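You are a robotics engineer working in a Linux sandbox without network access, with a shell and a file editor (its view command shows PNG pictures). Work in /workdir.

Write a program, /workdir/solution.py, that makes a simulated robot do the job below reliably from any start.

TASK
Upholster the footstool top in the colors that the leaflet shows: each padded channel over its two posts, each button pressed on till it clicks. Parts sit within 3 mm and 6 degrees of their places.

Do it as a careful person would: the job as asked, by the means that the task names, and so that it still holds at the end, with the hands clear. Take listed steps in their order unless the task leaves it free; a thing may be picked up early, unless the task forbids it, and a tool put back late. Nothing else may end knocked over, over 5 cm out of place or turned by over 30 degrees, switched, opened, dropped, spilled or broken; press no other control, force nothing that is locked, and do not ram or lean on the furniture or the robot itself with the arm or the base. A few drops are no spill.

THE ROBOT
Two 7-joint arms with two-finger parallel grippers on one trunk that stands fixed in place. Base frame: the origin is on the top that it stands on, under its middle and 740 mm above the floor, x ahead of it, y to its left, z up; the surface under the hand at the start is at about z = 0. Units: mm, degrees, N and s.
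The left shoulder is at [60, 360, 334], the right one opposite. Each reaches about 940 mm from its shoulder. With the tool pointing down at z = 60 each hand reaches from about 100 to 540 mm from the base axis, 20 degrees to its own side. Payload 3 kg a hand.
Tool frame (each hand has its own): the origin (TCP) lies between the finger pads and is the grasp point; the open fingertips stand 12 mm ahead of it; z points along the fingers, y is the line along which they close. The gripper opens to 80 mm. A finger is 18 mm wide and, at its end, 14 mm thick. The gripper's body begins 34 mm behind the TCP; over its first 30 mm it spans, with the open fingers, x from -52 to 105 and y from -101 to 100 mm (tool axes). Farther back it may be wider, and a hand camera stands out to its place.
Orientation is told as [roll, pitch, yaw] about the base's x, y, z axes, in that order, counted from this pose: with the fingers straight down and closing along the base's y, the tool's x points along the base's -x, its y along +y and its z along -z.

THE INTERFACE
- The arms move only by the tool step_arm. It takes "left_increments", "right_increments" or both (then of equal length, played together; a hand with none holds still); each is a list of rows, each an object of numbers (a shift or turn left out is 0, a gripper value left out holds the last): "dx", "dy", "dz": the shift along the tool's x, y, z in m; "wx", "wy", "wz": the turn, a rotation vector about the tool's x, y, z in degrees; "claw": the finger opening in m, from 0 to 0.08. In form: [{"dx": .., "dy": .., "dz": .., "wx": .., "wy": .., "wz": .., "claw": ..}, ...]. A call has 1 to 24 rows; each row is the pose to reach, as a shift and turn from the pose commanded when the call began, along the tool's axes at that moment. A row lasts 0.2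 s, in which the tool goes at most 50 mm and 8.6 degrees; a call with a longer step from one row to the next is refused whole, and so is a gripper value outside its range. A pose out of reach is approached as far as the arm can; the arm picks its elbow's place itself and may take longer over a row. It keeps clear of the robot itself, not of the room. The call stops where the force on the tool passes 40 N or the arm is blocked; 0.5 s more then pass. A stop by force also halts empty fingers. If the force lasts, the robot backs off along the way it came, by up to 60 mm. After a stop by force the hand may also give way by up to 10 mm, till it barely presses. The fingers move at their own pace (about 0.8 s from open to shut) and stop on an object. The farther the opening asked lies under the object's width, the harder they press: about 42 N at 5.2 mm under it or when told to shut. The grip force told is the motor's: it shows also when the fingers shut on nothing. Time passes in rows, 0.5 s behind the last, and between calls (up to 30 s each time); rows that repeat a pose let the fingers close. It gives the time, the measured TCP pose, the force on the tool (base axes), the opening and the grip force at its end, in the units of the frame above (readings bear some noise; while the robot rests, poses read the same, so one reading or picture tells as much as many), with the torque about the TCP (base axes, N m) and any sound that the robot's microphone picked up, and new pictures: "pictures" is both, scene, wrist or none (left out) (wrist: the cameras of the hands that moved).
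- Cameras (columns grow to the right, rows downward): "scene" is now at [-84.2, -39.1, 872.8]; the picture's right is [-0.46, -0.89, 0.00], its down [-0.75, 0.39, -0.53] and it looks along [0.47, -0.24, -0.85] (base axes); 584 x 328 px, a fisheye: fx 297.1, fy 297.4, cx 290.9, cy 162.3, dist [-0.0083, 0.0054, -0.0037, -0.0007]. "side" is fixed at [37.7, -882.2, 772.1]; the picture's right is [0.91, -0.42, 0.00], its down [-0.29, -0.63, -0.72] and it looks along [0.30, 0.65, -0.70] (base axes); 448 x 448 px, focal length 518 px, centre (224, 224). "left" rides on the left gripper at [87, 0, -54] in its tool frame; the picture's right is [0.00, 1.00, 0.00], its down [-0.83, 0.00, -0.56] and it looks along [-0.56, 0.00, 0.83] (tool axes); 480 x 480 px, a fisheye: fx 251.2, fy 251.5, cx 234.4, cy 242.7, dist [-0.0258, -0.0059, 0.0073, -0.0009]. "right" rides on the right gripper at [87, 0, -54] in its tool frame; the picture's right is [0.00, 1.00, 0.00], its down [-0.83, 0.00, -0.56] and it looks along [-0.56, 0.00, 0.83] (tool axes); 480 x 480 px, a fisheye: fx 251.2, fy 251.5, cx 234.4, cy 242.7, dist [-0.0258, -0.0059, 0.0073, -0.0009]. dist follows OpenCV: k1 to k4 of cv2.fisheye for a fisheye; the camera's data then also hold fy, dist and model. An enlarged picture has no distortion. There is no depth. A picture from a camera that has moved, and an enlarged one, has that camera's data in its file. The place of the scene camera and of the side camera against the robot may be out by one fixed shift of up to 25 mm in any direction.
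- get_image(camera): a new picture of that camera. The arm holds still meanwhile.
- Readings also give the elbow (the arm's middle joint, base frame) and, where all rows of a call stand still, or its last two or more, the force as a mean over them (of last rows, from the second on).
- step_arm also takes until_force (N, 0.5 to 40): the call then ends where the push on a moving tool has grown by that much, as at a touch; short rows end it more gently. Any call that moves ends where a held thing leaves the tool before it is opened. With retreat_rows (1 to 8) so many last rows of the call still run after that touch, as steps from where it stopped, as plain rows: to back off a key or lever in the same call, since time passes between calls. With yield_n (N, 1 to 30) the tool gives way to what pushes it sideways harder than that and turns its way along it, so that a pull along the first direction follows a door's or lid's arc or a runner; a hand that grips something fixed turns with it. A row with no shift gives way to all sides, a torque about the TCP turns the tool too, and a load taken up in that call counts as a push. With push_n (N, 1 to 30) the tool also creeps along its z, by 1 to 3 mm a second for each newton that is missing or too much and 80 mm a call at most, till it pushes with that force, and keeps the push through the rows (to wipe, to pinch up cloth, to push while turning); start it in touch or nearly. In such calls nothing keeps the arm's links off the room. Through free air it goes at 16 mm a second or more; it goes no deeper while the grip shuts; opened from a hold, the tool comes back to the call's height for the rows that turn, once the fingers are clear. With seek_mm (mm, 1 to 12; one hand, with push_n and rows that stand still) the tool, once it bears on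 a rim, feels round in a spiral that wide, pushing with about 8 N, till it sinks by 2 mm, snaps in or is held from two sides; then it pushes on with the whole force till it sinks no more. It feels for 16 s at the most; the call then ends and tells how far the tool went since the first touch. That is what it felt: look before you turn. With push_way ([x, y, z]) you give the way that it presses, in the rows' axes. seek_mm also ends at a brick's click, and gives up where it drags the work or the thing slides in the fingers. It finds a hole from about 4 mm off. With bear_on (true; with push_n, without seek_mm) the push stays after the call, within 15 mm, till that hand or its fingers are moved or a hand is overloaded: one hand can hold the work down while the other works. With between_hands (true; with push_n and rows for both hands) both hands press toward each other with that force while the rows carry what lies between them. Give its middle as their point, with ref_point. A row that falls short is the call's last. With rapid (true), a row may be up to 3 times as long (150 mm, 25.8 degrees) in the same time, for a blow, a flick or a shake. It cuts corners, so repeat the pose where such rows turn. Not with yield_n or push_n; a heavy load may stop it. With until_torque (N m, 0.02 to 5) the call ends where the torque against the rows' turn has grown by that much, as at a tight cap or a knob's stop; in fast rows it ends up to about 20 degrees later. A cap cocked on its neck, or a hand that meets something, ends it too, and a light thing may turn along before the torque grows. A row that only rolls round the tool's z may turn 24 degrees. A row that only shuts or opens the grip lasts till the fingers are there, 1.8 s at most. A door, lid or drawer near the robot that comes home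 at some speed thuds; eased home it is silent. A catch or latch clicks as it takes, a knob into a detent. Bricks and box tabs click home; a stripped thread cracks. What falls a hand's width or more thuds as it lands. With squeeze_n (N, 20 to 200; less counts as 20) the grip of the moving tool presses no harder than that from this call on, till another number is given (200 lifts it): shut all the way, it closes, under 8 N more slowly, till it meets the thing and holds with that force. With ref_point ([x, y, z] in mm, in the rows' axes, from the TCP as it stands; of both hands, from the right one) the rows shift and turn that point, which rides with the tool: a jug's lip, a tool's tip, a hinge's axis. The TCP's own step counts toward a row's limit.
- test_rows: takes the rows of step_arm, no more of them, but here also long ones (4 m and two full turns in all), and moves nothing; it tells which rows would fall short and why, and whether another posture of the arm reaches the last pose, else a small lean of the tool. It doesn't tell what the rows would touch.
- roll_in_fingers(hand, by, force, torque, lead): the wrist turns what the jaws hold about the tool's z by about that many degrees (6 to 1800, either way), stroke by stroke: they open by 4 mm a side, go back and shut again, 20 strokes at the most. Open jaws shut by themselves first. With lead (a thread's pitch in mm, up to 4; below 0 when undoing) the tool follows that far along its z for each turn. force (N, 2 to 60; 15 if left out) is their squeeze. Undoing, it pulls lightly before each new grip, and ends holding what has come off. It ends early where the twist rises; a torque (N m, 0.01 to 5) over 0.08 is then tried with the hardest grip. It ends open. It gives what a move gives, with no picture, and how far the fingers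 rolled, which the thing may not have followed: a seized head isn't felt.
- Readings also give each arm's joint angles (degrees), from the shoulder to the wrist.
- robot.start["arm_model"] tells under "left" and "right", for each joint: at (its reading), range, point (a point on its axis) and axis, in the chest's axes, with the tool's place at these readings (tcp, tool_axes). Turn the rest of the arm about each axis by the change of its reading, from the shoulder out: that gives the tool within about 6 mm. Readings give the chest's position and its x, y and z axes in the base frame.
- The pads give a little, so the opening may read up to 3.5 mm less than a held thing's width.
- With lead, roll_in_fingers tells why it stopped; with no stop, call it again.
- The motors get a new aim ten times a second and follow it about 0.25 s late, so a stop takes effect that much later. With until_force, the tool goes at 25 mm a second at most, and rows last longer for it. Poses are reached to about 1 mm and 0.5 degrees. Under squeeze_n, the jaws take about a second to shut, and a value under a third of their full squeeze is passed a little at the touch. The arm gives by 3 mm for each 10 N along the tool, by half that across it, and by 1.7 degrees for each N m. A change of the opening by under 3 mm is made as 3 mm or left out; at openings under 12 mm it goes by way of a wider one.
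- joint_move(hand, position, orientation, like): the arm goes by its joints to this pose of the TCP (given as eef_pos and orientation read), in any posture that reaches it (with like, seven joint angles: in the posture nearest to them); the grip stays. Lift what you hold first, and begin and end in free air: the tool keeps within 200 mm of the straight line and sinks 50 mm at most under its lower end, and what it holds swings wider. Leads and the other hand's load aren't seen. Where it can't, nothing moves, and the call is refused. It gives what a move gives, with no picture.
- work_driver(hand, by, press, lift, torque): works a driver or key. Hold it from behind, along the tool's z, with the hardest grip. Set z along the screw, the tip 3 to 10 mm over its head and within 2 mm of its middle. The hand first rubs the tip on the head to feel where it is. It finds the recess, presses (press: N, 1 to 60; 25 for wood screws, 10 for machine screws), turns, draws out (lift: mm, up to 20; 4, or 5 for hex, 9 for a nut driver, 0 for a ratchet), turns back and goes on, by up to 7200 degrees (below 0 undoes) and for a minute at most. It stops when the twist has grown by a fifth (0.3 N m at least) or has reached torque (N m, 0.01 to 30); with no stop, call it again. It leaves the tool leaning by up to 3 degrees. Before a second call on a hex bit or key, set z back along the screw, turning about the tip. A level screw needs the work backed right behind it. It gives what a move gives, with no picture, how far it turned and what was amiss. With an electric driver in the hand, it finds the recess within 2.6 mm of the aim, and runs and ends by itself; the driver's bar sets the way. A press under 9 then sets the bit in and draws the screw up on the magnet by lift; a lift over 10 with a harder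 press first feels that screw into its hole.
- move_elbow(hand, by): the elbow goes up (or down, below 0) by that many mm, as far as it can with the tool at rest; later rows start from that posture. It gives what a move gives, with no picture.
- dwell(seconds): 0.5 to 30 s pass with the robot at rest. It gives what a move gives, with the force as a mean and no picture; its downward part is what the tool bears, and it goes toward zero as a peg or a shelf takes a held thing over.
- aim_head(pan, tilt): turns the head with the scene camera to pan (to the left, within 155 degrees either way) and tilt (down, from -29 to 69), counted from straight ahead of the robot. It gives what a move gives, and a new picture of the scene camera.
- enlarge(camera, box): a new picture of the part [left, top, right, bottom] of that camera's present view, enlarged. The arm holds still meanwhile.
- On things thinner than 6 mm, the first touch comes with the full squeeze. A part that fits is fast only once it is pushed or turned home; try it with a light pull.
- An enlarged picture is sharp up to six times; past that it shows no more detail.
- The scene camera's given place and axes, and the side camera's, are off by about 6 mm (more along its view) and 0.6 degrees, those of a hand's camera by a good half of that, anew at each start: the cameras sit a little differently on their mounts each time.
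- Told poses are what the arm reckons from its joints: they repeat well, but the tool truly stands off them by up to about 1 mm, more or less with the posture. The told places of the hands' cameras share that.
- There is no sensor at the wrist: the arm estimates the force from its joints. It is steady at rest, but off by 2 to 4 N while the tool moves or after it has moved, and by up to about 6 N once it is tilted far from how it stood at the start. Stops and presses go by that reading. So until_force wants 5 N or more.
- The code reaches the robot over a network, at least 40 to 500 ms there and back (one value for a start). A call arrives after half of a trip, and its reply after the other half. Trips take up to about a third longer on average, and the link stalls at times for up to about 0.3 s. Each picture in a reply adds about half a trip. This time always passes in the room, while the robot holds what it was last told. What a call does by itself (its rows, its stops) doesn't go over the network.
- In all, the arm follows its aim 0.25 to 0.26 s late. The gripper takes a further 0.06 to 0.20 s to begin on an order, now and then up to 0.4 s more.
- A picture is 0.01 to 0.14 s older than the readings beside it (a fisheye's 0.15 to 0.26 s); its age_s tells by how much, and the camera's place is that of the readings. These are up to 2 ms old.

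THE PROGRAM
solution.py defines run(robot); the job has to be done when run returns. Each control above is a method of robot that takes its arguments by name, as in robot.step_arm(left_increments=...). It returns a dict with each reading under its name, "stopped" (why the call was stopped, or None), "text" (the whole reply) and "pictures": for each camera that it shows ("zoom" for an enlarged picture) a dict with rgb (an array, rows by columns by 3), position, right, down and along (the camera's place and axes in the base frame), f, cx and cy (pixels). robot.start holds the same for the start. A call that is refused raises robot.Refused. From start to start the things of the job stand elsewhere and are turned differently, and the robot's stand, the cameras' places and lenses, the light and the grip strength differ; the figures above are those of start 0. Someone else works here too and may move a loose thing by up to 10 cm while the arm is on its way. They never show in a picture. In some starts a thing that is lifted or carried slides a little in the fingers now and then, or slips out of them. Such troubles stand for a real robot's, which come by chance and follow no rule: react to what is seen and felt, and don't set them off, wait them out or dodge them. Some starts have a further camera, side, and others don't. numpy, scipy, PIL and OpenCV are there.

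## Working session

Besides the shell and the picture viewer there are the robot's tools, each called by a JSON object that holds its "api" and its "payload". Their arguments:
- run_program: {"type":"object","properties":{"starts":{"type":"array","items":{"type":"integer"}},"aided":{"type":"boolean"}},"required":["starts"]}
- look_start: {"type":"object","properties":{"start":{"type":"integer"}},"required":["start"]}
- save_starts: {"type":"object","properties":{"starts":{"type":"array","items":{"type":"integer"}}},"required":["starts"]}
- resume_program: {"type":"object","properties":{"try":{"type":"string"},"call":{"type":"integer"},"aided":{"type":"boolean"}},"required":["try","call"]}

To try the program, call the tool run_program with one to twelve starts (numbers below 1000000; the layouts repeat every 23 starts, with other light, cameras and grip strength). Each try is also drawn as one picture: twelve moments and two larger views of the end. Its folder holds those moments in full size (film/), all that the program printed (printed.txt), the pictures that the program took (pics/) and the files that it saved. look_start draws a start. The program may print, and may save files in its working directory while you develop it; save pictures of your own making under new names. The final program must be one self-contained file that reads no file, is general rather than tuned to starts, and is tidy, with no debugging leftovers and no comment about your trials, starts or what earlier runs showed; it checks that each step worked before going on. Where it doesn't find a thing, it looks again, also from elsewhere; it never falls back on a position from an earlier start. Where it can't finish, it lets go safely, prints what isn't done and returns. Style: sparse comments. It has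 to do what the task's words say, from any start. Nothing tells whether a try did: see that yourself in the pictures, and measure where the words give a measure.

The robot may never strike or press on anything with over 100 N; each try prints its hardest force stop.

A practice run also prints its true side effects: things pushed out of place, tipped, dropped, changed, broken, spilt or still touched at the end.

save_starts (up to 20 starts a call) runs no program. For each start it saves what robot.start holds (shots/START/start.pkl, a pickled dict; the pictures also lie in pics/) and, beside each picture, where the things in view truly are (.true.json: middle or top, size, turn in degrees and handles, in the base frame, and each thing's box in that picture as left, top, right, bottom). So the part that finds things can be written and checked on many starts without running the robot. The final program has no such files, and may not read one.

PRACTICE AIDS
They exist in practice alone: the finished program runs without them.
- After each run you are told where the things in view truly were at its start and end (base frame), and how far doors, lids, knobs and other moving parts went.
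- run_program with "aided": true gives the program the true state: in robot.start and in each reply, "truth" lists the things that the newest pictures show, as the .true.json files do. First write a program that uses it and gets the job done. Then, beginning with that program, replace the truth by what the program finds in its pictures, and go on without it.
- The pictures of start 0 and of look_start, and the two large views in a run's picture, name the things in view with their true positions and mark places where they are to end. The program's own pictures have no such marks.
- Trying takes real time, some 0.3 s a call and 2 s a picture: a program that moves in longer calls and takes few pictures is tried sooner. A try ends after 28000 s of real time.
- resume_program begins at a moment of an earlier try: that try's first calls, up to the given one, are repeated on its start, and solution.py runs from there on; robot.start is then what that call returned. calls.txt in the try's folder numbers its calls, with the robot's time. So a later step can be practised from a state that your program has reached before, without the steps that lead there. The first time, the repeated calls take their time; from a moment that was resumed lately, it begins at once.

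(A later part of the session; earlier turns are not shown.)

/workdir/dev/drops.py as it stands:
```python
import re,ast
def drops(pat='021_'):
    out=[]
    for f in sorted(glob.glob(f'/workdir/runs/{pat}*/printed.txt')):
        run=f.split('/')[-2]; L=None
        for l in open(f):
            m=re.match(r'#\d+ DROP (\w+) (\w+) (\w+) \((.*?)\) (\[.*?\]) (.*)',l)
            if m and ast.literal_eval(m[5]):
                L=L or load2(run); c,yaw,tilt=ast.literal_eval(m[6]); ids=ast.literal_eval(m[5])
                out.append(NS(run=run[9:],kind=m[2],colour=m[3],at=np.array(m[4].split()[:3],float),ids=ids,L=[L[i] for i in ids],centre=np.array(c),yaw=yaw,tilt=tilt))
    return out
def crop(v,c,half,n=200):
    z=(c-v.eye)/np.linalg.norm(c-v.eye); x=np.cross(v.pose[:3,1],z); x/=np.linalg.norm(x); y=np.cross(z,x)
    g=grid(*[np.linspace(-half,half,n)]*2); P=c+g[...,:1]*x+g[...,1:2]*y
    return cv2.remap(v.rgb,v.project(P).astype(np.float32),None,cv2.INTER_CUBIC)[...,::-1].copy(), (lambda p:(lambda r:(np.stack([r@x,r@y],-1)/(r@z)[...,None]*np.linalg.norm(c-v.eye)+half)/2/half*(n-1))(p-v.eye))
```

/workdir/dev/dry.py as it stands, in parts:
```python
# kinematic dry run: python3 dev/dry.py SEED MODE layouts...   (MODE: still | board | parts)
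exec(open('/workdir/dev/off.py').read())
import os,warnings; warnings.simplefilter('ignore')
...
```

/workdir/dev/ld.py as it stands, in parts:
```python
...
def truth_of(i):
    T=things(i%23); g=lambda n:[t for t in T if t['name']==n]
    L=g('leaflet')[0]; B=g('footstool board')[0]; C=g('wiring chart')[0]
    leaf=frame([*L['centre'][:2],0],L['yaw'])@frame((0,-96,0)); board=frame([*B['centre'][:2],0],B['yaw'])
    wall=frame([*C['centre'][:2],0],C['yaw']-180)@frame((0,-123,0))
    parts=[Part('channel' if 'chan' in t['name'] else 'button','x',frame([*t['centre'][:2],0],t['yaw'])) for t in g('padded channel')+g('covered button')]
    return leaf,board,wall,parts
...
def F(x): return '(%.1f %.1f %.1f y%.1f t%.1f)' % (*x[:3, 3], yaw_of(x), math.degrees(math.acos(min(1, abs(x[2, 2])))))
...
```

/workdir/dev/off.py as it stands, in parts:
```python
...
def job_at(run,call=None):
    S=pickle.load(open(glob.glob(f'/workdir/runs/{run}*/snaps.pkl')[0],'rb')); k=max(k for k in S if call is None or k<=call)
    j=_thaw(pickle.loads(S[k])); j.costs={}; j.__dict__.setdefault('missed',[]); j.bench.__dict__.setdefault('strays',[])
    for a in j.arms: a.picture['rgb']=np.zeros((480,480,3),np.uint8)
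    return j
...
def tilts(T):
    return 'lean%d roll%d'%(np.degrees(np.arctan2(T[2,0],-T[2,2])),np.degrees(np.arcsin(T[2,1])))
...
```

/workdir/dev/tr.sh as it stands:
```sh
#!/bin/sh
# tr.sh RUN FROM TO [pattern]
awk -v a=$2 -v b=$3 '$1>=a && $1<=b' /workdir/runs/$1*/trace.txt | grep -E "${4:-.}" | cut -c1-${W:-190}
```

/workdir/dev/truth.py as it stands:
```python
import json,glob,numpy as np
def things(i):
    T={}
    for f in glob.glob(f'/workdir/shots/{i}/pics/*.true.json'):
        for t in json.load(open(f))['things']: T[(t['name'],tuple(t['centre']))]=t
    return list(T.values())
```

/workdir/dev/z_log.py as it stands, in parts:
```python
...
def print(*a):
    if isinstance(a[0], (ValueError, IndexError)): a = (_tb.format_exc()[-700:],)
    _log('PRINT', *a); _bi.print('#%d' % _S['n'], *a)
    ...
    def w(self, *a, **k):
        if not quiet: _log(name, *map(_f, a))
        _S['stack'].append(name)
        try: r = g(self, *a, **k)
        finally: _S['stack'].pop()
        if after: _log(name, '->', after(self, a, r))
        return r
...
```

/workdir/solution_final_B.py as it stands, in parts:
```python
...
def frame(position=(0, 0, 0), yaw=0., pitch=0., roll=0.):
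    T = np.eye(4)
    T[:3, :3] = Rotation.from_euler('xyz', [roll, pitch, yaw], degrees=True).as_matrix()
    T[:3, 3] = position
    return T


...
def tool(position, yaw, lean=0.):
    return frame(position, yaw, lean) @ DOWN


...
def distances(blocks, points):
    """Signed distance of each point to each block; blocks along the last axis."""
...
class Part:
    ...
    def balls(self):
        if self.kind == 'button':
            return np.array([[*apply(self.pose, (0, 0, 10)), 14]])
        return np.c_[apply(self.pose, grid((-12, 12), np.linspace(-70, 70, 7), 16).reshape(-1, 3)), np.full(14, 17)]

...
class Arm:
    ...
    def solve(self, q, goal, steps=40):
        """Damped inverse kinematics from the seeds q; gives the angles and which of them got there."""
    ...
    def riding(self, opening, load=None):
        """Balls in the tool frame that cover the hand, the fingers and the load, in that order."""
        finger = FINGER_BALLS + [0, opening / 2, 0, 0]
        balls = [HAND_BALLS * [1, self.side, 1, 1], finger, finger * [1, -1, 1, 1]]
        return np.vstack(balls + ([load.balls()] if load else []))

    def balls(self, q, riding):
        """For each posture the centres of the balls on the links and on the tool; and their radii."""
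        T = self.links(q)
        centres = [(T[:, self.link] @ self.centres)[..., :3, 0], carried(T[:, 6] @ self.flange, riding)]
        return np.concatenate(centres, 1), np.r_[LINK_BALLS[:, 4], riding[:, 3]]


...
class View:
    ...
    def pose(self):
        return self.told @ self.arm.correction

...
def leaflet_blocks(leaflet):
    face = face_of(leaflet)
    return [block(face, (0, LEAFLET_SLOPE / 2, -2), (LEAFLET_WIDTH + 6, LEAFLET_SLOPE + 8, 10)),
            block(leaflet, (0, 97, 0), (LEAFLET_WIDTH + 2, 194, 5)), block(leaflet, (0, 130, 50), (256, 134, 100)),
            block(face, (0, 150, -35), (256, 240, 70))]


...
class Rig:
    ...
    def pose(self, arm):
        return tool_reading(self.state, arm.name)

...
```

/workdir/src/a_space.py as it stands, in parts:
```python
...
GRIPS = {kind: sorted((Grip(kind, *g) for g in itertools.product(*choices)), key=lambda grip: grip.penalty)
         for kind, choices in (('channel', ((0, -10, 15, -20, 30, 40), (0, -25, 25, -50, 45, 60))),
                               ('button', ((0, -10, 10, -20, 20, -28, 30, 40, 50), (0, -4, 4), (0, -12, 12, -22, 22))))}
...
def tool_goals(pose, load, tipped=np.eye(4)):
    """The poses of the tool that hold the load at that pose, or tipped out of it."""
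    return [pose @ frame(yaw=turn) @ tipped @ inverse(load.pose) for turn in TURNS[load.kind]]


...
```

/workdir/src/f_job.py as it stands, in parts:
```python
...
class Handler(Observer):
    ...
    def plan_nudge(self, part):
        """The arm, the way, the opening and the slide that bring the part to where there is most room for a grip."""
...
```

```bash
cd /workdir && cat src/a_core.py && grep -n "def leaflet_blocks" -A22 src/c_find.py && cat dev/z_log.py | head -80; ls runs/043_start519
```

```text
"""Upholsters the footstool top: four padded channels, then eight buttons, in the leaflet's colours."""
import itertools
import math
import re
from contextlib import suppress
from dataclasses import dataclass, replace
from functools import cache, cached_property, lru_cache

import cv2
import numpy as np
from scipy.optimize import least_squares, linear_sum_assignment
from scipy.spatial import KDTree
from scipy.spatial.transform import Rotation

# Lengths in mm. The board's x runs across the channels; its tag is on the -y side.
SLOTS = 56.5 * np.array([-1.5, -.5, .5, 1.5])
EYELETS = np.array([-42.1, 42.1])
TIP_Z = 50.
POSTS = np.array([(x, y, TIP_Z) for x in SLOTS for y in EYELETS])
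SEAT_Z = {'channel': 14., 'button': 43.}
SIZE = {'channel': np.array([54., 170., 32.]), 'button': np.array([26., 26., 14.])}
EYELET_CENTRES = np.array([(0, y, 29.1) for y in EYELETS])
FINGERTIP = 12.
OPENING = {'channel': 62., 'button': 34.}
TURNS = {'channel': (0, 180), 'button': range(0, 360, 6)}
# Steps, across and along the jaws, by which a part is felt onto its posts.
FEELS = np.array([(0, 0), (0, 1.8), (0, -1.8), (1.2, 0), (-1.2, 0), (0, 3.4), (0, -3.4)])
LEAFLET_WIDTH, LEAFLET_SLOPE, LEAFLET_LEAN = 420., 300., 30.
PANEL, PANEL_SCALE = (133.7, 69.3, 0), .484

# Link number, centre (from the right shoulder, all joints at zero), radius.
LINK_BALLS = np.array([
    (0, 0, 0, -180, 60), (0, 0, 0, -130, 62), (0, 0, -25, -75, 62), (0, 0, -30, 0, 62), (0, 0, -75, 0, 60),
    (1, 0, 30, 0, 62), (1, 0, 75, 0, 60), (1, 0, 25, 70, 60), (1, 0, 0, 125, 60), (1, 0, 0, 175, 60),
    (2, 0, 0, 220, 60), (2, 35, 25, 265, 58), (2, 82, 20, 316, 58), (2, 82, 60, 316, 58),
    (3, 82, -20, 316, 58), (3, 82, -60, 316, 58), (3, 35, -25, 370, 56), (3, 0, 0, 415, 60),
    (4, 0, 0, 475, 60), (4, 0, 45, 520, 50), (4, 0, 80, 565, 36), (4, 0, 88, 605, 36), (4, 0, 90, 645, 40),
    (4, 0, 75, 700, 58), (4, 0, 45, 700, 58),
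    (5, 0, 0, 700, 54), (5, -45, 0, 690, 54), (5, -88, 0, 660, 52), (5, -88, 0, 710, 50)], float)
# Centre in the right hand's tool frame, radius. The camera and its stalk come first.
CAMERA_BALLS = [(91, 0, -61, 16), (66, 0, -82, 12), (45, 0, -92, 12)] + [
    (x, y, z, 8) for x in (85, 98) for y in (-8, 8) for z in (-52, -70)]
HAND_BALLS = np.array(
    CAMERA_BALLS + [(0, 0, -125, 46), (0, 0, -160, 46), (0, -62, -127, 28)]
    + [(-45, y, z, 8) for y in (-8, 8) for z in (-52, -61, -70, -79)]
    + [(0, y, -56, 23) for y in np.linspace(-78, 78, 9)]
    + [(0, y, -78, 31) for y in np.linspace(-70, 70, 7)]
    + [(x, y, -46, 12) for x in (-9, 9) for y in (-89, 89)], float)
FINGER_BALLS = np.array([(-3, 7, 5, 7), (3, 7, 5, 7), (0, 7, -5, 8), (0, 13, -16, 11), (0, 18, -28, 12)], float)
PARKED = np.radians([(azimuth, -12, 0, 100, 0, 88, -60) for azimuth in (-70, -125, -25, -158)])

# Least clearance of the body, of the fingers, from the robot itself and above the table.
TRANSIT, CLOSE = np.array([11, 9, 40, 58]), np.array([0, 0, 38, 1.7])

rng = np.random.default_rng(0)


class Trouble(Exception):
    """A step did not work; it may be tried again."""


class NoRoute(Trouble):
    pass


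class Slipped(Trouble):
    def __init__(self, part):
        super().__init__(f'the {part} slipped out of the fingers')
        self.part = part


def frame(position=(0, 0, 0), yaw=0., pitch=0., roll=0.):
    T = np.eye(4)
    T[:3, :3] = Rotation.from_euler('xyz', [roll, pitch, yaw], degrees=True).as_matrix()
    T[:3, 3] = position
    return T


def motion(T):
    """A frame as its shift and its rotation vector in degrees."""
    return np.r_[T[:3, 3], Rotation.from_matrix(T[:3, :3]).as_rotvec(degrees=True)]


def motions(vectors):
    frames = np.tile(np.eye(4), (len(vectors), 1, 1))
    frames[:, :3, :3], frames[:, :3, 3] = Rotation.from_rotvec(vectors[:, 3:], degrees=True).as_matrix(), vectors[:, :3]
    return frames


DOWN = np.diag([-1., 1., -1., 1.])
inverse = np.linalg.inv


def tool(position, yaw, lean=0.):
    return frame(position, yaw, lean) @ DOWN


def shifted(T, by):
    return frame(by) @ T


def backed(T, by):
    return T @ frame((0, 0, -by))


def fingertip_depth(lean):
    """How far the fingers of a leaning tool reach below its TCP."""
    return FINGERTIP * math.cos(math.radians(lean)) + 9 * abs(math.sin(math.radians(lean)))


def apply(T, points):
    return np.asarray(points, float) @ T[:3, :3].T + T[:3, 3]


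def yaw_of(T):
    return math.degrees(math.atan2(-T[0, 1], T[1, 1]))


def levelled(T):
    return frame((*T[:2, 3], 0), yaw_of(T))


def apart(A, B):
    return float(np.linalg.norm(A[:2, 3] - B[:2, 3]))


def grid(xs, ys, z=0.):
    X, Y = np.meshgrid(xs, ys)
    return np.dstack([X, Y, np.full(X.shape, float(z))])


def block(T, centre, size, rounding=0.):
    """An upright prism with rounded corners in the frame T."""
    return inverse(T @ frame(centre)), np.array(size) / 2, rounding


def distances(blocks, points):
    """Signed distance of each point to each block; blocks along the last axis."""
    T, half, rounding = (np.array(a, np.float32) for a in zip(*blocks))
    local = points.reshape(-1, 3).astype(np.float32) @ T[:, :3, :3].transpose(2, 1, 0).reshape(3, -1)
    local = np.abs(local.reshape(-1, 3, len(T)) + T[:, :3, 3].T) - half.T
    flat = corner(local[:, 0] + rounding, local[:, 1] + rounding) - rounding
    return corner(flat, local[:, 2]).reshape(points.shape[:-1] + (len(T),))


def corner(a, b):
    return np.sqrt(np.maximum(a, 0) ** 2 + np.maximum(b, 0) ** 2) + np.minimum(np.maximum(a, b), 0)


def ball_gaps(a, ra, b, rb):
    a, ra, b, rb = (x.astype(np.float32) for x in (a, ra, b, rb))
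    square = (a * a).sum(-1)[..., None] + (b * b).sum(-1)[..., None, :] - 2 * a @ np.swapaxes(b, -1, -2)
    return np.sqrt(np.maximum(square, 0)) - ra[:, None] - rb


MAST = [block(frame(), *shape) for shape in (
    ((0, 0, 20), (104, 104, 60), 52), ((0, 0, 65), (76, 76, 40), 20), ((-27, 0, 97), (186, 60, 26), 6),
    ((-88, 0, 115), (36, 36, 24), 18), ((-110, 0, 880), (220, 220, 200), 100))] + [
    block(frame((-10, 0, 100), pitch=-12), (0, 0, 400), (50, 44, 800), 22)]
FEET = [block(frame((0, y, 0)), *shape) for shape in (
    ((60, 0, 70), (132, 132, 140), 66), ((0, 0, 45), (170, 140, 90), 40), ((60, 0, 10), (146, 146, 60), 73),
    ((-10, 0, 5), (176, 194, 30), 14)) for y in (-360, 360)]


@dataclass(eq=False)
class Part:
    kind: str
    colour: str
    pose: np.ndarray  # the middle of its underside; in the tool frame while it is held
    score: float = 1.
    rescues: int = 0

    def block(self, base=np.eye(4)):
        size = SIZE[self.kind]
        return block(base @ self.pose, (0, 0, size[2] / 2), size + 2, 13 if self.kind == 'button' else 8)

    def balls(self):
        if self.kind == 'button':
            return np.array([[*apply(self.pose, (0, 0, 10)), 14]])
        return np.c_[apply(self.pose, grid((-12, 12), np.linspace(-70, 70, 7), 16).reshape(-1, 3)), np.full(14, 17)]

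    def covers(self, other):
        return distances([self.block()], other.balls()[:, :3]).min() < 0

    def distance(self, place):
        """How far its corners are from where they would be at that place."""
        corners = np.array(list(itertools.product((-.5, .5), (-.5, .5), (0, 1)))) * SIZE[self.kind]
        return min(np.linalg.norm(apply(self.pose, corners) - apply(place @ frame(yaw=turn), corners), axis=1).max()
                   for turn in TURNS[self.kind])

    def __str__(self):
        return f'{self.colour} {self.kind}'


class Arm:
    def __init__(self, name, start):
        model, chest = start['arm_model'][name], np.array(start['chest position'])
        self.name, self.side = name, 1 if name == 'right' else -1
        self.at = np.radians(model['at'])
        self.low, self.high = np.radians(model['range']).T + np.radians([[4], [-4]])
        self.points = np.array(model['point']) + chest
        self.axes = np.array(model['axis']) / np.linalg.norm(model['axis'], axis=1)[:, None]
        self.cross = np.array([np.cross(np.eye(3), a) for a in self.axes])
        self.flange = frame(np.array(model['tcp']) + chest)
        self.flange[:3, :3] = Rotation.from_matrix(np.array(model['tool_axes']).T).as_matrix()
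        self.link = LINK_BALLS[:, 0].astype(int)
        centres = np.c_[self.points[0] + LINK_BALLS[:, 1:4] * [1, self.side, 1], np.ones(len(self.link))]
        self.centres = inverse(self.links(np.zeros((1, 7)))[0, self.link]) @ centres[..., None]
        self.picture = start['pictures'][name]
        self.mount = inverse(tool_reading(start, name)) @ camera_frame(self.picture)
        self.correction, self.mat = frame(), None
        self.held, self.way_out = None, []

    def links(self, q):
        turn = (q - self.at)[..., None, None]
        T = np.zeros(q.shape + (4, 4))
        T[..., :3, :3] = np.eye(3) + np.sin(turn) * self.cross + (1 - np.cos(turn)) * (self.cross @ self.cross)
        T[..., :3, 3] = self.points - (T[..., :3, :3] @ self.points[..., None])[..., 0]
        T[..., 3, 3] = 1
        for j in range(1, 7):
            T[:, j] = T[:, j - 1] @ T[:, j]
        return T

    def forward(self, q):
        return self.links(q)[:, 6] @ self.flange

    def solve(self, q, goal, steps=40):
        """Damped inverse kinematics from the seeds q; gives the angles and which of them got there."""
        q = np.clip(q, self.low, self.high)
        for _ in range(steps):
            T = self.links(q)
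            now = T[:, 6] @ self.flange
            turn = Rotation.from_matrix(goal[..., :3, :3] @ now[:, :3, :3].transpose(0, 2, 1)).as_rotvec()
            error = np.c_[goal[..., :3, 3] - now[:, :3, 3], 200 * turn]
            axes = (T[..., :3, :3] @ self.axes[..., None])[..., 0]
            pivots = (T[..., :3, :3] @ self.points[..., None])[..., 0] + T[..., :3, 3]
            J = np.concatenate([np.cross(axes, now[:, None, :3, 3] - pivots), 200 * axes], 2)
            for _ in range(2):
                step = (J @ np.linalg.solve(J.transpose(0, 2, 1) @ J + 100 * np.eye(6), error[..., None]))[..., 0]
                J = J * ~(((q <= self.low) & (step < 0)) | ((q >= self.high) & (step > 0)))[..., None]
            q = np.clip(q + step / np.maximum(1, np.abs(step).max(1, keepdims=True) / .4), self.low, self.high)
        return q, np.linalg.norm(error, axis=1) < 1

    def seeds(self, goals, count):
        """For each goal the plain elbow-up posture, then ever less usual ones."""
        away = goals[:, :2, 3] - self.points[0, :2]
        bearing = np.arctan2(away[:, 1], away[:, 0]) * self.side
        yaw = np.arctan2(-goals[:, 0, 1], goals[:, 1, 1]) * self.side
        q = np.tile(np.radians([0, 15, 0, 130, 0, 80, 0.]), (len(goals), count, 1))
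        q[..., 0], q[..., 6] = bearing[:, None], (bearing - yaw)[:, None]
        spread = np.linspace(0, 1, count)[:, None] ** .5 * np.radians([50, 20, 50, 20, 130, 40, 90])
        q += spread * rng.standard_normal(q.shape)
        q[..., 6] = (q[..., 6] + math.radians(225)) % math.tau - math.radians(225)
        return q.reshape(-1, 7)

    def strain(self, q):
        """Zero for a plain posture; grows with a swung elbow or wrist and near the ends of the joints."""
        near_end = np.maximum(0, 1 - np.minimum(q - self.low, self.high - q) / math.radians(12))
        bent = np.maximum(0, math.radians(45) - q[:, 3])
        return .5 * np.abs(q[:, 2]) + .4 * np.abs(q[:, 4]) + (near_end ** 2).sum(1) + 3 * bent

    def riding(self, opening, load=None):
        """Balls in the tool frame that cover the hand, the fingers and the load, in that order."""
        finger = FINGER_BALLS + [0, opening / 2, 0, 0]
        balls = [HAND_BALLS * [1, self.side, 1, 1], finger, finger * [1, -1, 1, 1]]
        return np.vstack(balls + ([load.balls()] if load else []))

    def balls(self, q, riding):
        """For each posture the centres of the balls on the links and on the tool; and their radii."""
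        T = self.links(q)
        centres = [(T[:, self.link] @ self.centres)[..., :3, 0], carried(T[:, 6] @ self.flange, riding)]
        return np.concatenate(centres, 1), np.r_[LINK_BALLS[:, 4], riding[:, 3]]


def carried(poses, balls):
    return balls[:, :3] @ np.swapaxes(poses[..., :3, :3], -1, -2) + poses[..., None, :3, 3]


def tool_reading(state, hand):
    roll, pitch, yaw = state[hand + '_orientation']
    return frame(state[hand + '_eef_pos'], yaw, pitch, roll) @ DOWN


def camera_frame(picture):
    T = frame(picture['position'])
    T[:3, :3] = Rotation.from_matrix(np.array([picture[k] for k in ('right', 'down', 'along')]).T).as_matrix()
    return T
58:def leaflet_blocks(leaflet):
59-    face = face_of(leaflet)
60-    return [block(face, (0, LEAFLET_SLOPE / 2, -2), (LEAFLET_WIDTH + 6, LEAFLET_SLOPE + 8, 10)),
61-            block(leaflet, (0, 97, 0), (LEAFLET_WIDTH + 2, 194, 5)), block(leaflet, (0, 130, 50), (256, 134, 100)),
62-            block(face, (0, 150, -35), (256, 240, 70))]
63-
64-
65-def wall_blocks(wall):
66-    """The partition at the back of the bench, and the taller things behind it."""
67-    return [block(wall, (0, 297, 100), (4000, 600, 270)), block(wall, (0, 350, 200), (4000, 600, 420))]
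68-
69-
70-def board_blocks(board):
71-    """Its floor, its rim and its posts."""
72-    shapes = [((0, 0, 0), (259, 203, 29))] + [((x, y, 25), (10, 10, 52), 5) for x, y, _ in POSTS]
73-    for side in (-1, 1):
74-        shapes += [((122 * side, 0, 0), (15, 203, 46)), ((0, 94 * side, 0), (259, 15, 46))]
75-    return [block(board, *shape) for shape in shapes]
76-
77-
78-def find_leaflet(views, near=None):
79-    def border(inset):
80-        half = LEAFLET_WIDTH / 2 - inset


# ---- development log ----
import pickle as _pk, time as _tm, traceback as _tb, builtins as _bi
_L, _T, _S = [], [], {'stack': [], 'rig': None, 'n': 0, 'job': None}
_T0 = _tm.time()
def _f(x):
    if isinstance(x, np.ndarray) and x.ndim > 2: return '...'
    if isinstance(x, np.ndarray) and x.shape == (4, 4): return '(%.1f %.1f %.1f y%.1f t%.1f)' % (*x[:3, 3], yaw_of(x), math.degrees(math.acos(min(1, abs(x[2, 2])))))
    if isinstance(x, np.ndarray): return str(np.round(x, 1).tolist())
    if isinstance(x, Arm): return x.name
    if isinstance(x, Part): return str(x) + _f(x.pose) + '%.2f' % x.score
    if isinstance(x, Way): return 'way%.1f' % x.cost + _f(x.goal) + _f(x.gate[:3, 3] - x.near[:3, 3]) + _f(np.degrees(x.q).round())
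    if isinstance(x, Grip): return 'grip%d/%d/%d' % (x.lean, x.shift, x.side)
    if isinstance(x, View): return 'v%d' % getattr(x, 'n', -1)
    if isinstance(x, (tuple, list)): return '[' + ' '.join(_f(y) for y in x[:8]) + ']'
    if isinstance(x, dict): return str(list(x))
    if isinstance(x, (float, np.floating)): return '%.2f' % x
    return str(x)
def _log(*a): _T.append('%4d %6.1f %s%s' % (_S['n'], _S['rig'].state['time'] if _S['rig'] else 0, ' ' * len(_S['stack']), ' '.join(map(str, a))))
def print(*a):
    if isinstance(a[0], (ValueError, IndexError)): a = (_tb.format_exc()[-700:],)
    _log('PRINT', *a); _bi.print('#%d' % _S['n'], *a)
def _wrap(cls, name, after=None, quiet=False):
    g = getattr(cls, name)
    def w(self, *a, **k):
        if not quiet: _log(name, *map(_f, a))
        _S['stack'].append(name)
        try: r = g(self, *a, **k)
        finally: _S['stack'].pop()
        if after: _log(name, '->', after(self, a, r))
        return r
    setattr(cls, name, w)
for _n in ('pick', 'set_down', 'thread', 'scout', 'lay_channel', 'fit_button', 'enter', 'withdraw', 'refind_board', 'rescue', 'nudge', 'survey'):
    if hasattr(Job, _n): _wrap(Job, _n)
_wrap(Job, 'calibrate', lambda s, a, r: _f(a[0].correction) + _f(s.bench.board), True)
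_wrap(Job, 'get_bearings', lambda s, a, r: _f([s.bench.leaflet, s.bench.wall, s.bench.board]) + str(s.design) + ' '.join(map(_f, s.bench.parts)), True)
_wrap(Job, 'sight', lambda s, a, r: _f(a[1]), True)
_wrap(Job, 'watch', lambda s, a, r: _f(r) + _near(s, r))
_wrap(Job, 'check_load', lambda s, a, r: _f(a[0].held), True)
_wrap(Bench, 'track', lambda s, a, r: _f(r) + _f(s.board), True)
_wrap(Job, 'press', lambda s, a, r: _f(a[2]) + ' ' + _f(r), True)
_wrap(Job, 'lower', lambda s, a, r: _f(s.rig.pose(a[0]) @ a[0].held.pose), True)
_wrap(Job, 'examine', lambda s, a, r: _f(r) + _f(a[0]) + ' up%.2f ' % a[0].pose[2, 2] + _near(s, a[0]))
_wrap(Job, 'plan_nudge', lambda s, a, r: _f(r), True)
_wrap(Job, 'plan_rescue', lambda s, a, r: _f(r), True)
def _near(s, p):
    c = centred(p.kind, p.pose)[:3, 3]; ts = [t for t in s.rig.state.get('truth') or [] if p.kind in t['name']]
    t = min(ts, key=lambda t: np.linalg.norm(t['centre'] - c)) if ts else None
    return 'err %s true tilt %s' % (_f(c - t['centre']), t['tilt']) if t else ''
_ff = find_fallen
def find_fallen(views, kind, colour, spot, reach, supports, fixtures):
    P, s = _ff(views, kind, colour, spot, reach, supports, fixtures)
    _log('find_fallen', _f(views), kind, colour, _f(spot), reach, '->', P is not None and _f(centred(kind, P)) + ' up%.2f' % P[2, 2], _f(s))
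    _L[views[0].n].setdefault('finds', []).append(dict(ids=[v.n for v in views], kind=kind, colour=colour, spot=spot, reach=reach, supports=supports, fixtures=fixtures, pose=P, score=s))
    return P, s
_wrap(Job, 'release', lambda s, a, r: _f(r), True)
_call, _view = Rig.call, Rig.view
def _c(self, control, **k):
    _S['rig'] = self; _S['n'] += 1
    if _S['n'] > 2600 or _tm.time() - _T0 > 4500: raise SystemError('watchdog')
    try: r = _call(self, control, **k)
    except Slipped as e:
        _log('   SLIP', control, str(self.state.get('stopped'))[:90], self.state.get('heard'), _f(e.part), k.get('position') and _f(np.array(k['position']))); raise
    except self.robot.Refused as e:
        _S['n'] -= 1; h = k.get('hand')
        _log('   REFUSED', control, str(e)[:80], h and np.round(self.state[h + '_joint angles']).tolist(), h and np.round(k['like']).tolist()); raise
    if control == 'joint_move' and np.abs(np.array(r[k['hand'] + '_joint angles']) - k['like']).max() > 6: _log('   POSTURE', np.round(r[k['hand'] + '_joint angles']).tolist(), np.round(k['like']).tolist())
    if r.get('stopped') or r.get('heard'):
        h = k.get('hand') or ('left' if 'left_increments' in k else 'right')
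        _log('   !', control, str(r.get('stopped'))[:70], r.get('heard'), np.round(r[h + '_eef_pos'], 1).tolist(), np.round(r[h + '_contact_force']).tolist())
    return r
def _v(self, arm):
    v = _view(self, arm); v.n = len(_L); b = _S['job'].bench
    _L.append(dict(arm=arm.name, tag='/'.join(_S['stack']), v={k: x for k, x in v.__dict__.items() if k not in ('arm', 'maps')}, correction=arm.correction.copy(), mat=arm.mat, held=arm.held and (arm.held.kind, arm.held.colour, arm.held.pose.copy()),
                   board=b.board, leaflet=b.leaflet, wall=b.wall, channels=list(b.channels), buttons=list(b.buttons), parts=[(p.kind, p.colour, p.pose.copy(), p.score) for p in b.parts], truth=self.state.get('truth'), call=_S['n']))
    _log('view', v.n, _f(v.tool))
    return v
_reach = Rig.reaches
def _r(self, arm, *g):
calls.txt
film
film.png
log.pkl
pics
printed.txt
snaps.pkl
solution.py
trace.txt
```

```bash
cd /workdir && export OMP_NUM_THREADS=1 OPENBLAS_NUM_THREADS=1; sed -n 80,140p dev/z_log.py; cat dev/ld.py dev/off.py | head -80; sed -n 186,232p runs/043_start519/calls.txt | cut -c1-220; grep -n "get_bearings" runs/043_start519/trace.txt | cut -c1-400
```

```text
def _r(self, arm, *g):
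    _S['n'] += 1
    return _reach(self, arm, *g)
Rig.call, Rig.view, Rig.reaches = _c, _v, _r
_recover, _SN = Job.recover, {}
def _rc(self):
    rig = self.rig; state, robot = rig.state, rig.robot
    rig.state, rig.robot = {k: v for k, v in state.items() if k not in ('pictures', 'truth')}, None
    pics = [a.picture for a in self.arms]
    for a in self.arms: a.picture = dict(a.picture, rgb=None)
    _SN[_S['n']] = _pk.dumps(_plain(self))
    rig.state, rig.robot = state, robot
    for a, p in zip(self.arms, pics): a.picture = p
    return _recover(self)
def _plain(x, seen=None):
    seen = {} if seen is None else seen
    if id(x) in seen: return seen[id(x)]
    if isinstance(x, (Job, Rig, Bench, Arm, Part)):
        d = seen[id(x)] = {'__c': type(x).__name__}
        d.update({k: _plain(v, seen) for k, v in x.__dict__.items() if k not in ('before',) and not (k == 'costs')}); return d
    if isinstance(x, (list, tuple)): return type(x)(_plain(v, seen) for v in x)
    return None if isinstance(x, View) else x
def _thaw(x, seen=None):
    seen = {} if seen is None else seen
    if id(x) in seen: return seen[id(x)]
    if isinstance(x, dict) and '__c' in x:
        o = seen[id(x)] = object.__new__(globals()[x['__c']])
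        o.__dict__.update({k: _thaw(v, seen) for k, v in x.items() if k != '__c'}); return o
    return type(x)(_thaw(v, seen) for v in x) if isinstance(x, (list, tuple)) else x
Job.recover = _rc
_init, _run = Job.__init__, run
def _i(self, robot):
    if '_SNAP' in globals():
        import base64, zlib
        self.__dict__.update(_thaw(_pk.loads(zlib.decompress(base64.b64decode(_SNAP)))).__dict__)
        self.rig.robot = robot; self.rig.state.update(robot.start); _S['n'] = _CALL
        for a in self.arms: a.picture['rgb'] = np.zeros((480, 480, 3), np.uint8)
        self.costs = {}
        if self.design: Job.get_bearings = lambda s: None
        globals().get('_patch', lambda j: 0)(self)
    else: _init(self, robot)
    _S['job'] = self
Job.__init__ = _i
def run(robot):
    t = _tm.process_time()
    try: _run(robot)
    except Exception: print(_tb.format_exc()[-900:])
    _bi.print('views', len(_L), 'cpu', round(_tm.process_time() - t), 'MB', __import__('resource').getrusage(0).ru_maxrss // 1000)
    open('trace.txt', 'w').write('\n'.join(_T))
    for l in _L: l['v']['rgb'] = cv2.imencode('.png', l['v']['rgb'])[1]
    _pk.dump(_L, open('log.pkl', 'wb')); _pk.dump(_SN, open('snaps.pkl', 'wb'))
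import sys,pickle,glob,time; sys.path.insert(0,'/workdir/dev')
for f in sorted(glob.glob('/workdir/src/[a-y]_*.py')): exec(compile(open(f).read(),f,'exec'))
from truth import things
from types import SimpleNamespace as NS
def mkview(d,arm):
    v=View.__new__(View); v.__dict__.update({k:x for k,x in d.items() if k not in('pose','clear','logs','chroma','tones')}); v.arm=arm; return v
View.load=[]

def load(run):
    L=pickle.load(open(glob.glob(f'/workdir/runs/{run}*/log.pkl')[0],'rb'))
    A={h:NS(correction=frame(),mat=None,name=h) for h in('left','right')}
    for l in L: l['v']=mkview(l['v'],A[l['arm']])
    return L
def line(im,v,P,col=(0,0,255),k=1,n=12):
    P=np.asarray(P,float); P=np.vstack([np.linspace(a,b,n) for a,b in zip(P,P[1:])])
    cv2.polylines(im,[np.round(((v.project(P)+.5)*k-.5)*16).astype(np.int32)],False,col,1,cv2.LINE_AA,4)
def sheet(ims,n,f='/workdir/v/a.png'):
    h,w=ims[0].shape[:2]; ims=[cv2.resize(i,(w,h)) if i.shape[:2]!=(h,w) else i for i in ims]; ims=[i if i.ndim==3 else np.dstack([i]*3) for i in ims]; ims+=[np.zeros_like(ims[0])]*(-len(ims)%n)
    cv2.imwrite(f,np.vstack([np.hstack(ims[i:i+n]) for i in range(0,len(ims),n)]))
def bgr(v): return v.rgb[...,::-1].copy()
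def truth_of(i):
    T=things(i%23); g=lambda n:[t for t in T if t['name']==n]
    L=g('leaflet')[0]; B=g('footstool board')[0]; C=g('wiring chart')[0]
    leaf=frame([*L['centre'][:2],0],L['yaw'])@frame((0,-96,0)); board=frame([*B['centre'][:2],0],B['yaw'])
    wall=frame([*C['centre'][:2],0],C['yaw']-180)@frame((0,-123,0))
    parts=[Part('channel' if 'chan' in t['name'] else 'button','x',frame([*t['centre'][:2],0],t['yaw'])) for t in g('padded channel')+g('covered button')]
    return leaf,board,wall,parts
RUNS=[('011_start14',14)]+[('013_start%d'%i,i) for i in(26,28,32,33,36,42)]
def load2(run):
    L=pickle.load(open(sorted(glob.glob(f'/workdir/runs/{run}*/log.pkl'))[0],'rb'))
    A={h:NS(correction=frame(),mat=None,name=h) for h in('left','right')}
    for l in L:
        l['v']['rgb']=cv2.imdecode(l['v']['rgb'],1)
        l['v']=mkview(l['v'],A[l['arm']])
        if 'load' not in l['v'].__dict__: l['v'].load=[Part(*l['held']).block(l['v'].tool)] if l['held'] else []
    return L
def setup(l):
    v=l['v']; v.arm.correction=l['correction'].copy(); v.arm.mat=l['mat']; return v
def F(x): return '(%.1f %.1f %.1f y%.1f t%.1f)' % (*x[:3, 3], yaw_of(x), math.degrees(math.acos(min(1, abs(x[2, 2])))))
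def bench_of(l):
    b=Bench(); b.board,b.leaflet,b.wall,b.channels,b.buttons=l['board'],l['leaflet'],l['wall'],list(l['channels']),list(l['buttons'])
    b.parts=[Part(*p) for p in l['parts']]; return b
def label(im,s): cv2.putText(im,str(s),(4,16),0,.55,(0,255,255),1,cv2.LINE_AA); return im
def good(run,s):
    L=load2(run); C=pickle.load(open('/workdir/v/corr.pkl','rb'))
    for l in L: l['correction']=C[s,l['arm']][0]
    return L
exec(open('/workdir/dev/ld.py').read()); exec(open('/workdir/dev/drops.py').read())
exec('def _plain'+open('/workdir/dev/z_log.py').read().split('def _plain')[1].split('Job.recover = _rc')[0])
def job_at(run,call=None):
    S=pickle.load(open(glob.glob(f'/workdir/runs/{run}*/snaps.pkl')[0],'rb')); k=max(k for k in S if call is None or k<=call)
    j=_thaw(pickle.loads(S[k])); j.costs={}; j.__dict__.setdefault('missed',[]); j.bench.__dict__.setdefault('strays',[])
    for a in j.arms: a.picture['rgb']=np.zeros((480,480,3),np.uint8)
    return j
def put(j,arm,q,width=None):
    T=arm.forward(q[None])[0]; s=j.rig.state
    s[arm.name+'_joint angles']=np.degrees(q).tolist(); s[arm.name+'_eef_pos']=T[:3,3].tolist(); s[arm.name+'_orientation']=Rotation.from_matrix((T@DOWN)[:3,:3]).as_euler('xyz',degrees=True).tolist()
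    if width: s[arm.name+'_gripper_width']=width
def tilts(T):
    return 'lean%d roll%d'%(np.degrees(np.arctan2(T[2,0],-T[2,2])),np.degrees(np.arcsin(T[2,1])))
def try_rescue(j,part):
    j.bench.strays=[part]; t=time.time(); plan=j.plan_rescue(part); t=time.time()-t
    if not plan: return 'NO PLAN %.1fs'%t
    arm,way,opening=plan; c=centred(part.kind,part.pose)
    s='%s open%d way%.1f %s tcp-mid %s %.1fs'%(arm.name,opening,way.cost,tilts(way.goal),(way.goal[:3,3]-c[:3,3]).round().tolist(),t)
    j.bench.strays=[]; arm.held=Part(part.kind,'x',inverse(way.goal)@part.pose); put(j,arm,way.q,np.ptp(apply(arm.held.pose,HULL[part.kind])[:,1]))
    t=time.time(); L=j.landing(arm,()); t=time.time()-t; held,arm.held=arm.held,None
    if not L: return s+' NO LANDING %.1fs'%t
    P=L[0].goal@held.pose
    return s+' | land way%.1f %s left%d drop%.0f at %s %.1fs'%(L[0].cost,tilts(L[0].goal),np.degrees(np.arccos(min(1,P[2,2]))),apply(P,HULL[part.kind])[:,2].min(),L[1][:2,3].round().tolist(),t)
186 328.6 s joint_move
187 330.9 s joint_move
188 333.6 s joint_move
189 335.2 s joint_move
190 336.4 s dwell
191 336.7 s test_rows
192 336.9 s get_image
193 339.0 s step_arm
194 339.2 s get_image
195 341.7 s step_arm
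196 343.3 s step_arm
197 350.3 s step_arm
198 351.7 s joint_move
199 352.9 s dwell
200 353.2 s test_rows
201 353.5 s get_image
202 355.5 s step_arm
203 355.8 s get_image
204 358.3 s step_arm
205 359.9 s step_arm
206 365.4 s step_arm
207 368.7 s joint_move
208 371.6 s joint_move
209 373.7 s joint_move
210 375.8 s joint_move
211 377.1 s joint_move
212 378.3 s dwell
213 378.6 s test_rows
214 378.9 s get_image
215 381.6 s step_arm
216 381.9 s get_image
217 384.6 s step_arm
218 386.2 s step_arm
219 386.4 s get_image
220 388.9 s step_arm
221 392.0 s joint_move
222 393.8 s joint_move
223 395.6 s joint_move
224 398.4 s joint_move
225 400.9 s joint_move
226 405.7 s joint_move
227 407.0 s dwell
228 407.4 s test_rows
229 407.6 s get_image
230 410.0 s step_arm
231 412.9 s step_arm
232 414.6 s step_arm
21:  52   96.5 get_bearings -> [(385.1 56.6 0.0 y-50.1 t0.0) (552.9 196.9 0.0 y-45.3 t0.0) (324.5 -79.4 -0.0 y-46.6 t0.0)]{'channel': ['teal', 'cream', 'grey', 'orange'], 'button': ['cream', 'cream', 'orange', 'orange', 'teal', 'teal', 'grey', 'grey']}teal button(619.0 -77.2 0.0 y109.7 t0.0)0.49 teal button(596.3 -369.0 0.0 y72.3 t0.0)0.41 grey button(584.0 -192.7 0.0 y83.0 t0.0)0.71 grey channel(
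```

```bash
cd /workdir && export OMP_NUM_THREADS=1 OPENBLAS_NUM_THREADS=1; dev/tr.sh 043_start519 170 186 | cut -c1-220; cat > dev/a1.py <<'E'
exec(open('/workdir/dev/off.py').read())
j=job_at('043_start519',196); arm=j.arms[0]; b=j.bench
leaf=truth_of(519)[0]; print('leaf est',F(b.leaflet),'true',F(leaf))
print('state',np.round(j.rig.state['left_joint angles']),F(j.rig.pose(arm)))
def rep(q,goal=None,tag=''):
    q=np.radians([q])
    if goal is not None: q=arm.solve(q,goal[None],20)[0]
    c,r=arm.balls(q,arm.riding(78))
    for name,L in(('est',b.leaflet),('true',leaf)):
        g=distances(leaflet_blocks(L),c[0])-r[:,None]; k=np.argsort(g.min(1))[:4]
        print(tag,name,np.degrees(q[0]).round(),[(int(i),int(g[i].argmin()),round(float(g[i].min()))) for i in k], c[0,k[0]].round())
rep(j.rig.state['left_joint angles'],None,'now')
rep(j.rig.state['left_joint angles'],tool((295.5,340.9,23.6),63.2,-10),'stop1')
rep([62,12,-26,170,100,-5,0],tool((296,347.4,20.1),63.2,-10),'stop2')
rep([-69,26,94,168,116,-29,-180],tool((292.4,330.6,14.7),-86.8,0),'third')
for q in ([-16,2,51,165,140,-28,-128],[-58,20,84,166,124,-25,-177],[-103,12,141,168,134,-30,-181],[-78,5,158,170,134,-17,-164],[-1,0,69,169,59,-2,-85],[22,-1,45,170,54,-2,-81],[121,-6,-68,170,-26,14,1]): rep(q,None,'hop')
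E
python3 dev/a1.py
```

```text
 170  289.0      ! step_arm stopped in row 7 (right hand): the force on the tool changed by as muc snap [235.2, -46.6, 68.9] [0.0, -0.0, 2.0]
 170  289.0  press -> 12 56.84
 171  290.6 fit_button 1
 171  290.6  scout
 173  295.9      POSTURE [-152.0, -12.0, -5.0, 100.0, -1.0, 88.0, -59.0] [-158.0, -12.0, 0.0, 100.0, 0.0, 88.0, -60.0]
 177  301.4   view 46 (302.0 278.1 240.5 y-120.7 t6.7)
 177  301.4  pick left cream button(315.4 335.8 0.0 y63.2 t0.0)1.14 grip-10/0/-22 way7.2(295.7 345.8 16.1 y63.2 t10.0)[0.0, 0.0, 15.0][59.0, 12.0, -22.0, 170.0, 100.0, -6.0, 1.0]
 178  310.0   enter left way7.2(295.7 345.8 16.1 y63.2 t10.0)[0.0, 0.0, 15.0][59.0, 12.0, -22.0, 170.0, 100.0, -6.0, 1.0]
 186  328.6       POSTURE [-2.0, -73.0, 2.0, 161.0, 153.0, -30.0, -107.0] [-6.0, -73.0, 1.0, 160.0, 158.0, -29.0, -115.0]
leaf est (385.1 56.6 0.0 y-50.1 t0.0) true (384.5 57.3 0.0 y-50.0 t0.0)
state [ 67.  24. -31. 162. 123.   3. -22.] (295.5 340.9 23.6 y63.2 t9.7)
now est [ 67.  24. -31. 162. 123.   3. -22.] [(23, 0, -15), (24, 0, 3), (41, 0, 8), (38, 0, 8)] [346. 216. 219.]
now true [ 67.  24. -31. 162. 123.   3. -22.] [(23, 0, -15), (24, 0, 2), (41, 0, 6), (38, 0, 7)] [346. 216. 219.]
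stop1 est [ 67.  24. -30. 162. 123.   2. -21.] [(23, 0, -14), (24, 0, 4), (41, 0, 7), (40, 0, 8)] [346. 215. 218.]
stop1 true [ 67.  24. -30. 162. 123.   2. -21.] [(23, 0, -14), (24, 0, 3), (41, 0, 6), (40, 0, 7)] [346. 215. 218.]
stop2 est [ 70.  26. -34. 163. 122.   5. -20.] [(23, 0, -18), (24, 0, -1), (38, 0, 10), (41, 0, 11)] [344. 220. 214.]
stop2 true [ 70.  26. -34. 163. 122.   5. -20.] [(23, 0, -18), (24, 0, -1), (38, 0, 9), (41, 0, 9)] [344. 220. 214.]
third est [ -37.   33.   55.  170.   70.  -28. -141.] [(28, 0, 8), (41, 0, 11), (40, 0, 12), (27, 0, 16)] [293. 331. 212.]
third true [ -37.   33.   55.  170.   70.  -28. -141.] [(28, 0, 7), (41, 0, 10), (40, 0, 11), (27, 0, 14)] [293. 331. 212.]
hop est [ -16.    2.   51.  165.  140.  -28. -128.] [(23, 0, 22), (49, 0, 34), (50, 0, 34), (48, 0, 35)] [345. 230. 305.]
hop true [ -16.    2.   51.  165.  140.  -28. -128.] [(23, 0, 22), (49, 0, 33), (50, 0, 33), (48, 0, 33)] [345. 230. 305.]
hop est [ -58.   20.   84.  166.  124.  -25. -177.] [(23, 0, -5), (42, 0, 15), (24, 0, 18), (60, 0, 23)] [356. 249. 288.]
hop true [ -58.   20.   84.  166.  124.  -25. -177.] [(23, 0, -5), (42, 0, 14), (24, 0, 18), (60, 0, 22)] [356. 249. 288.]
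hop est [-103.   12.  141.  168.  134.  -30. -181.] [(60, 0, 1), (51, 0, 6), (67, 0, 11), (52, 0, 16)] [324. 325. 232.]
hop true [-103.   12.  141.  168.  134.  -30. -181.] [(60, 0, 0), (51, 0, 5), (67, 0, 10), (52, 0, 15)] [324. 325. 232.]
hop est [ -78.    5.  158.  170.  134.  -17. -164.] [(72, 0, 76), (71, 0, 80), (69, 0, 82), (73, 0, 83)] [231. 188. 113.]
hop true [ -78.    5.  158.  170.  134.  -17. -164.] [(72, 0, 76), (71, 0, 80), (69, 0, 82), (73, 0, 83)] [231. 188. 113.]
hop est [ -1.   0.  69. 169.  59.  -2. -85.] [(36, 0, 57), (29, 0, 62), (69, 0, 65), (37, 0, 65)] [267. 196. 133.]
hop true [ -1.   0.  69. 169.  59.  -2. -85.] [(36, 0, 56), (29, 0, 62), (69, 0, 65), (37, 0, 65)] [267. 196. 133.]
hop est [ 22.  -1.  45. 170.  54.  -2. -81.] [(36, 0, 55), (29, 0, 60), (69, 0, 63), (37, 0, 63)] [270. 198. 136.]
hop true [ 22.  -1.  45. 170.  54.  -2. -81.] [(36, 0, 55), (29, 0, 60), (37, 0, 63), (69, 0, 63)] [270. 198. 136.]
hop est [121.  -6. -68. 170. -26.  14.   1.] [(69, 0, 76), (51, 0, 82), (67, 0, 83), (72, 0, 90)] [300. 116. 134.]
hop true [121.  -6. -68. 170. -26.  14.   1.] [(69, 0, 76), (51, 0, 82), (67, 0, 83), (72, 0, 90)] [300. 116. 134.]
```

```bash
cd /workdir && export OMP_NUM_THREADS=1 OPENBLAS_NUM_THREADS=1; cat > dev/a2.py <<'E'
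exec(open('/workdir/dev/off.py').read())
for p in truth_of(519)[3]: print(p.kind,F(p.pose))
E
python3 dev/a2.py; for d in runs/*; do n=${d##*start}; if [ $((n%23)) = 13 ]; then echo $d; [ -f $d/trace.txt ] && grep "pick.*button(31" $d/trace.txt | cut -c1-200; fi; done; echo; grep -h " enter " runs/0[34]*/trace.txt | sed 's/.*way\([0-9.]*\).*/\1/' | sort -n | awk '{a[int($1)]++} END {for(k in a) print k, a[k]}' | sort -n; grep -l "blocked" runs/0[234]*/trace.txt | xargs grep -H "blocked" | cut -c1-200 | tail -40
```

```text
channel (198.0 47.0 0.0 y-46.0 t0.0)
channel (151.0 111.0 0.0 y-43.0 t0.0)
channel (481.0 -359.0 0.0 y-33.0 t0.0)
channel (455.0 -219.0 0.0 y-49.0 t0.0)
button (314.0 336.0 0.0 y-8.0 t0.0)
button (39.0 133.0 0.0 y-114.0 t0.0)
button (62.0 202.0 0.0 y-69.0 t0.0)
button (134.0 -211.0 0.0 y-167.0 t0.0)
button (600.0 -372.0 0.0 y175.0 t0.0)
button (621.0 -76.0 0.0 y-144.0 t0.0)
button (585.0 -193.0 0.0 y-93.0 t0.0)
button (235.0 -248.0 0.0 y-51.0 t0.0)
runs/013_start36
runs/022_start128
 491  768.5  pick left cream button(315.0 335.4 0.0 y177.5 t0.0)1.13 grip0/4/22 way6.9(293.3 330.0 14.7 y-86.5 t0.0)[-25.0, 0.0, 55.0][-68.0, 26.0, 93.0, 168.0, 116.0, -29.0, -181.0]
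runs/036_start243
 175  280.8  pick left cream button(315.3 334.8 0.0 y103.0 t0.0)1.03 grip0/4/22 way6.4(293.3 330.4 14.7 y-89.0 t0.0)[-25.0, 0.0, 55.0][-68.0, 26.0, 93.0, 168.0, 116.0, -29.0, -183.0]
runs/042_start519
runs/043_start519
 177  301.4  pick left cream button(315.4 335.8 0.0 y63.2 t0.0)1.14 grip-10/0/-22 way7.2(295.7 345.8 16.1 y63.2 t10.0)[0.0, 0.0, 15.0][59.0, 12.0, -22.0, 170.0, 100.0, -6.0, 1.0]
 196  343.3  pick left cream button(315.0 336.2 0.0 y63.2 t0.0)2.50 grip-10/4/-22 way6.1(297.1 349.7 16.1 y63.2 t10.0)[0.0, 0.0, 15.0][62.0, 12.0, -26.0, 170.0, 100.0, -5.0, 0.0]
 205  359.9  pick left cream button(314.2 335.8 0.0 y63.2 t0.0)2.50 grip0/4/22 way7.3(292.4 330.6 14.7 y-86.8 t0.0)[-25.0, 0.0, 55.0][-69.0, 26.0, 94.0, 168.0, 116.0, -29.0, -180.0]

0 328
1 104
2 16
3 1
6 6
7 8
runs/027_start121/trace.txt: 319  614.0      ! step_arm stopped in row 7 (left hand): the arm was blocked; the commanded pose  None [223.1, 327.7, 21.2] [1.0, 4.0, 2.0]
runs/043_start519/trace.txt: 195  341.7      ! step_arm stopped in row 7 (left hand): the arm was blocked (forearm on somethin None [295.5, 340.9, 23.6] [1.0, 1.0, 1.0]
runs/043_start519/trace.txt: 204  358.3      ! step_arm stopped in row 7 (left hand): the arm was blocked (forearm on somethin None [296.0, 347.4, 20.1] [1.0, 1.0, 4.0]
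```

```bash
cd /workdir && export OMP_NUM_THREADS=1 OPENBLAS_NUM_THREADS=1; cat > dev/a3.py <<'E'
exec(open('/workdir/dev/off.py').read())
for run in ('036_start243','022_start128','043_start519'):
    L=pickle.load(open(f'/workdir/runs/{run}/log.pkl','rb')); last=None
    for l in L:
        t=[t for t in l['truth'] or [] if t['name']=='leaflet']
        if t:
            c=(tuple(np.round(t[0]['centre'][:2])),round(t[0]['yaw']))
            if c!=last: print(run,l['call'],c); last=c
j=job_at('043_start519',176); b=j.bench
part=Part('button','cream',frame((314.5,336,0))); b.parts.append(part)
t=time.time(); p=j.plan_nudge(part); print(time.time()-t)
arm,way,opening,slide=p; print(arm.name,way.cost,F(way.goal),tilts(way.goal),np.degrees(way.q).round(),opening,slide)
for grip,arm in itertools.product(GRIPS['button'],j.arms):
    load=grip.load(swept=False); w=j.way(arm,tool_goals(part.pose,load),load,grip.opening,12,taking=part)
    if w: print(arm.name,grip,round(grip.penalty,1),round(w.cost,1),F(w.goal),np.degrees(w.q).round())
E
python3 dev/a3.py
```

```text
036_start243 3 ((np.float64(458.0), np.float64(119.0)), -50)
036_start243 194 ((np.float64(459.0), np.float64(119.0)), -50)
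036_start243 196 ((np.float64(460.0), np.float64(119.0)), -50)
036_start243 208 ((np.float64(473.0), np.float64(127.0)), -48)
022_start128 3 ((np.float64(458.0), np.float64(119.0)), -50)
022_start128 507 ((np.float64(461.0), np.float64(122.0)), -51)
022_start128 521 ((np.float64(467.0), np.float64(122.0)), -51)
043_start519 3 ((np.float64(458.0), np.float64(119.0)), -50)
043_start519 201 ((np.float64(463.0), np.float64(124.0)), -51)
043_start519 214 ((np.float64(465.0), np.float64(125.0)), -51)
043_start519 216 ((np.float64(465.0), np.float64(124.0)), -51)
043_start519 229 ((np.float64(494.0), np.float64(104.0)), -42)
043_start519 365 ((np.float64(490.0), np.float64(126.0)), -44)
043_start519 370 ((np.float64(490.0), np.float64(127.0)), -44)
13.662450075149536Traceback (most recent call last):
  File "/workdir/dev/a3.py", line 12, in <module>
    arm,way,opening,slide=p; print(arm.name,way.cost,F(way.goal),tilts(way.goal),np.degrees(way.q).round(),opening,slide)
    ^^^^^^^^^^^^^^^^^^^^^
TypeError: cannot unpack non-iterable NoneType object
```

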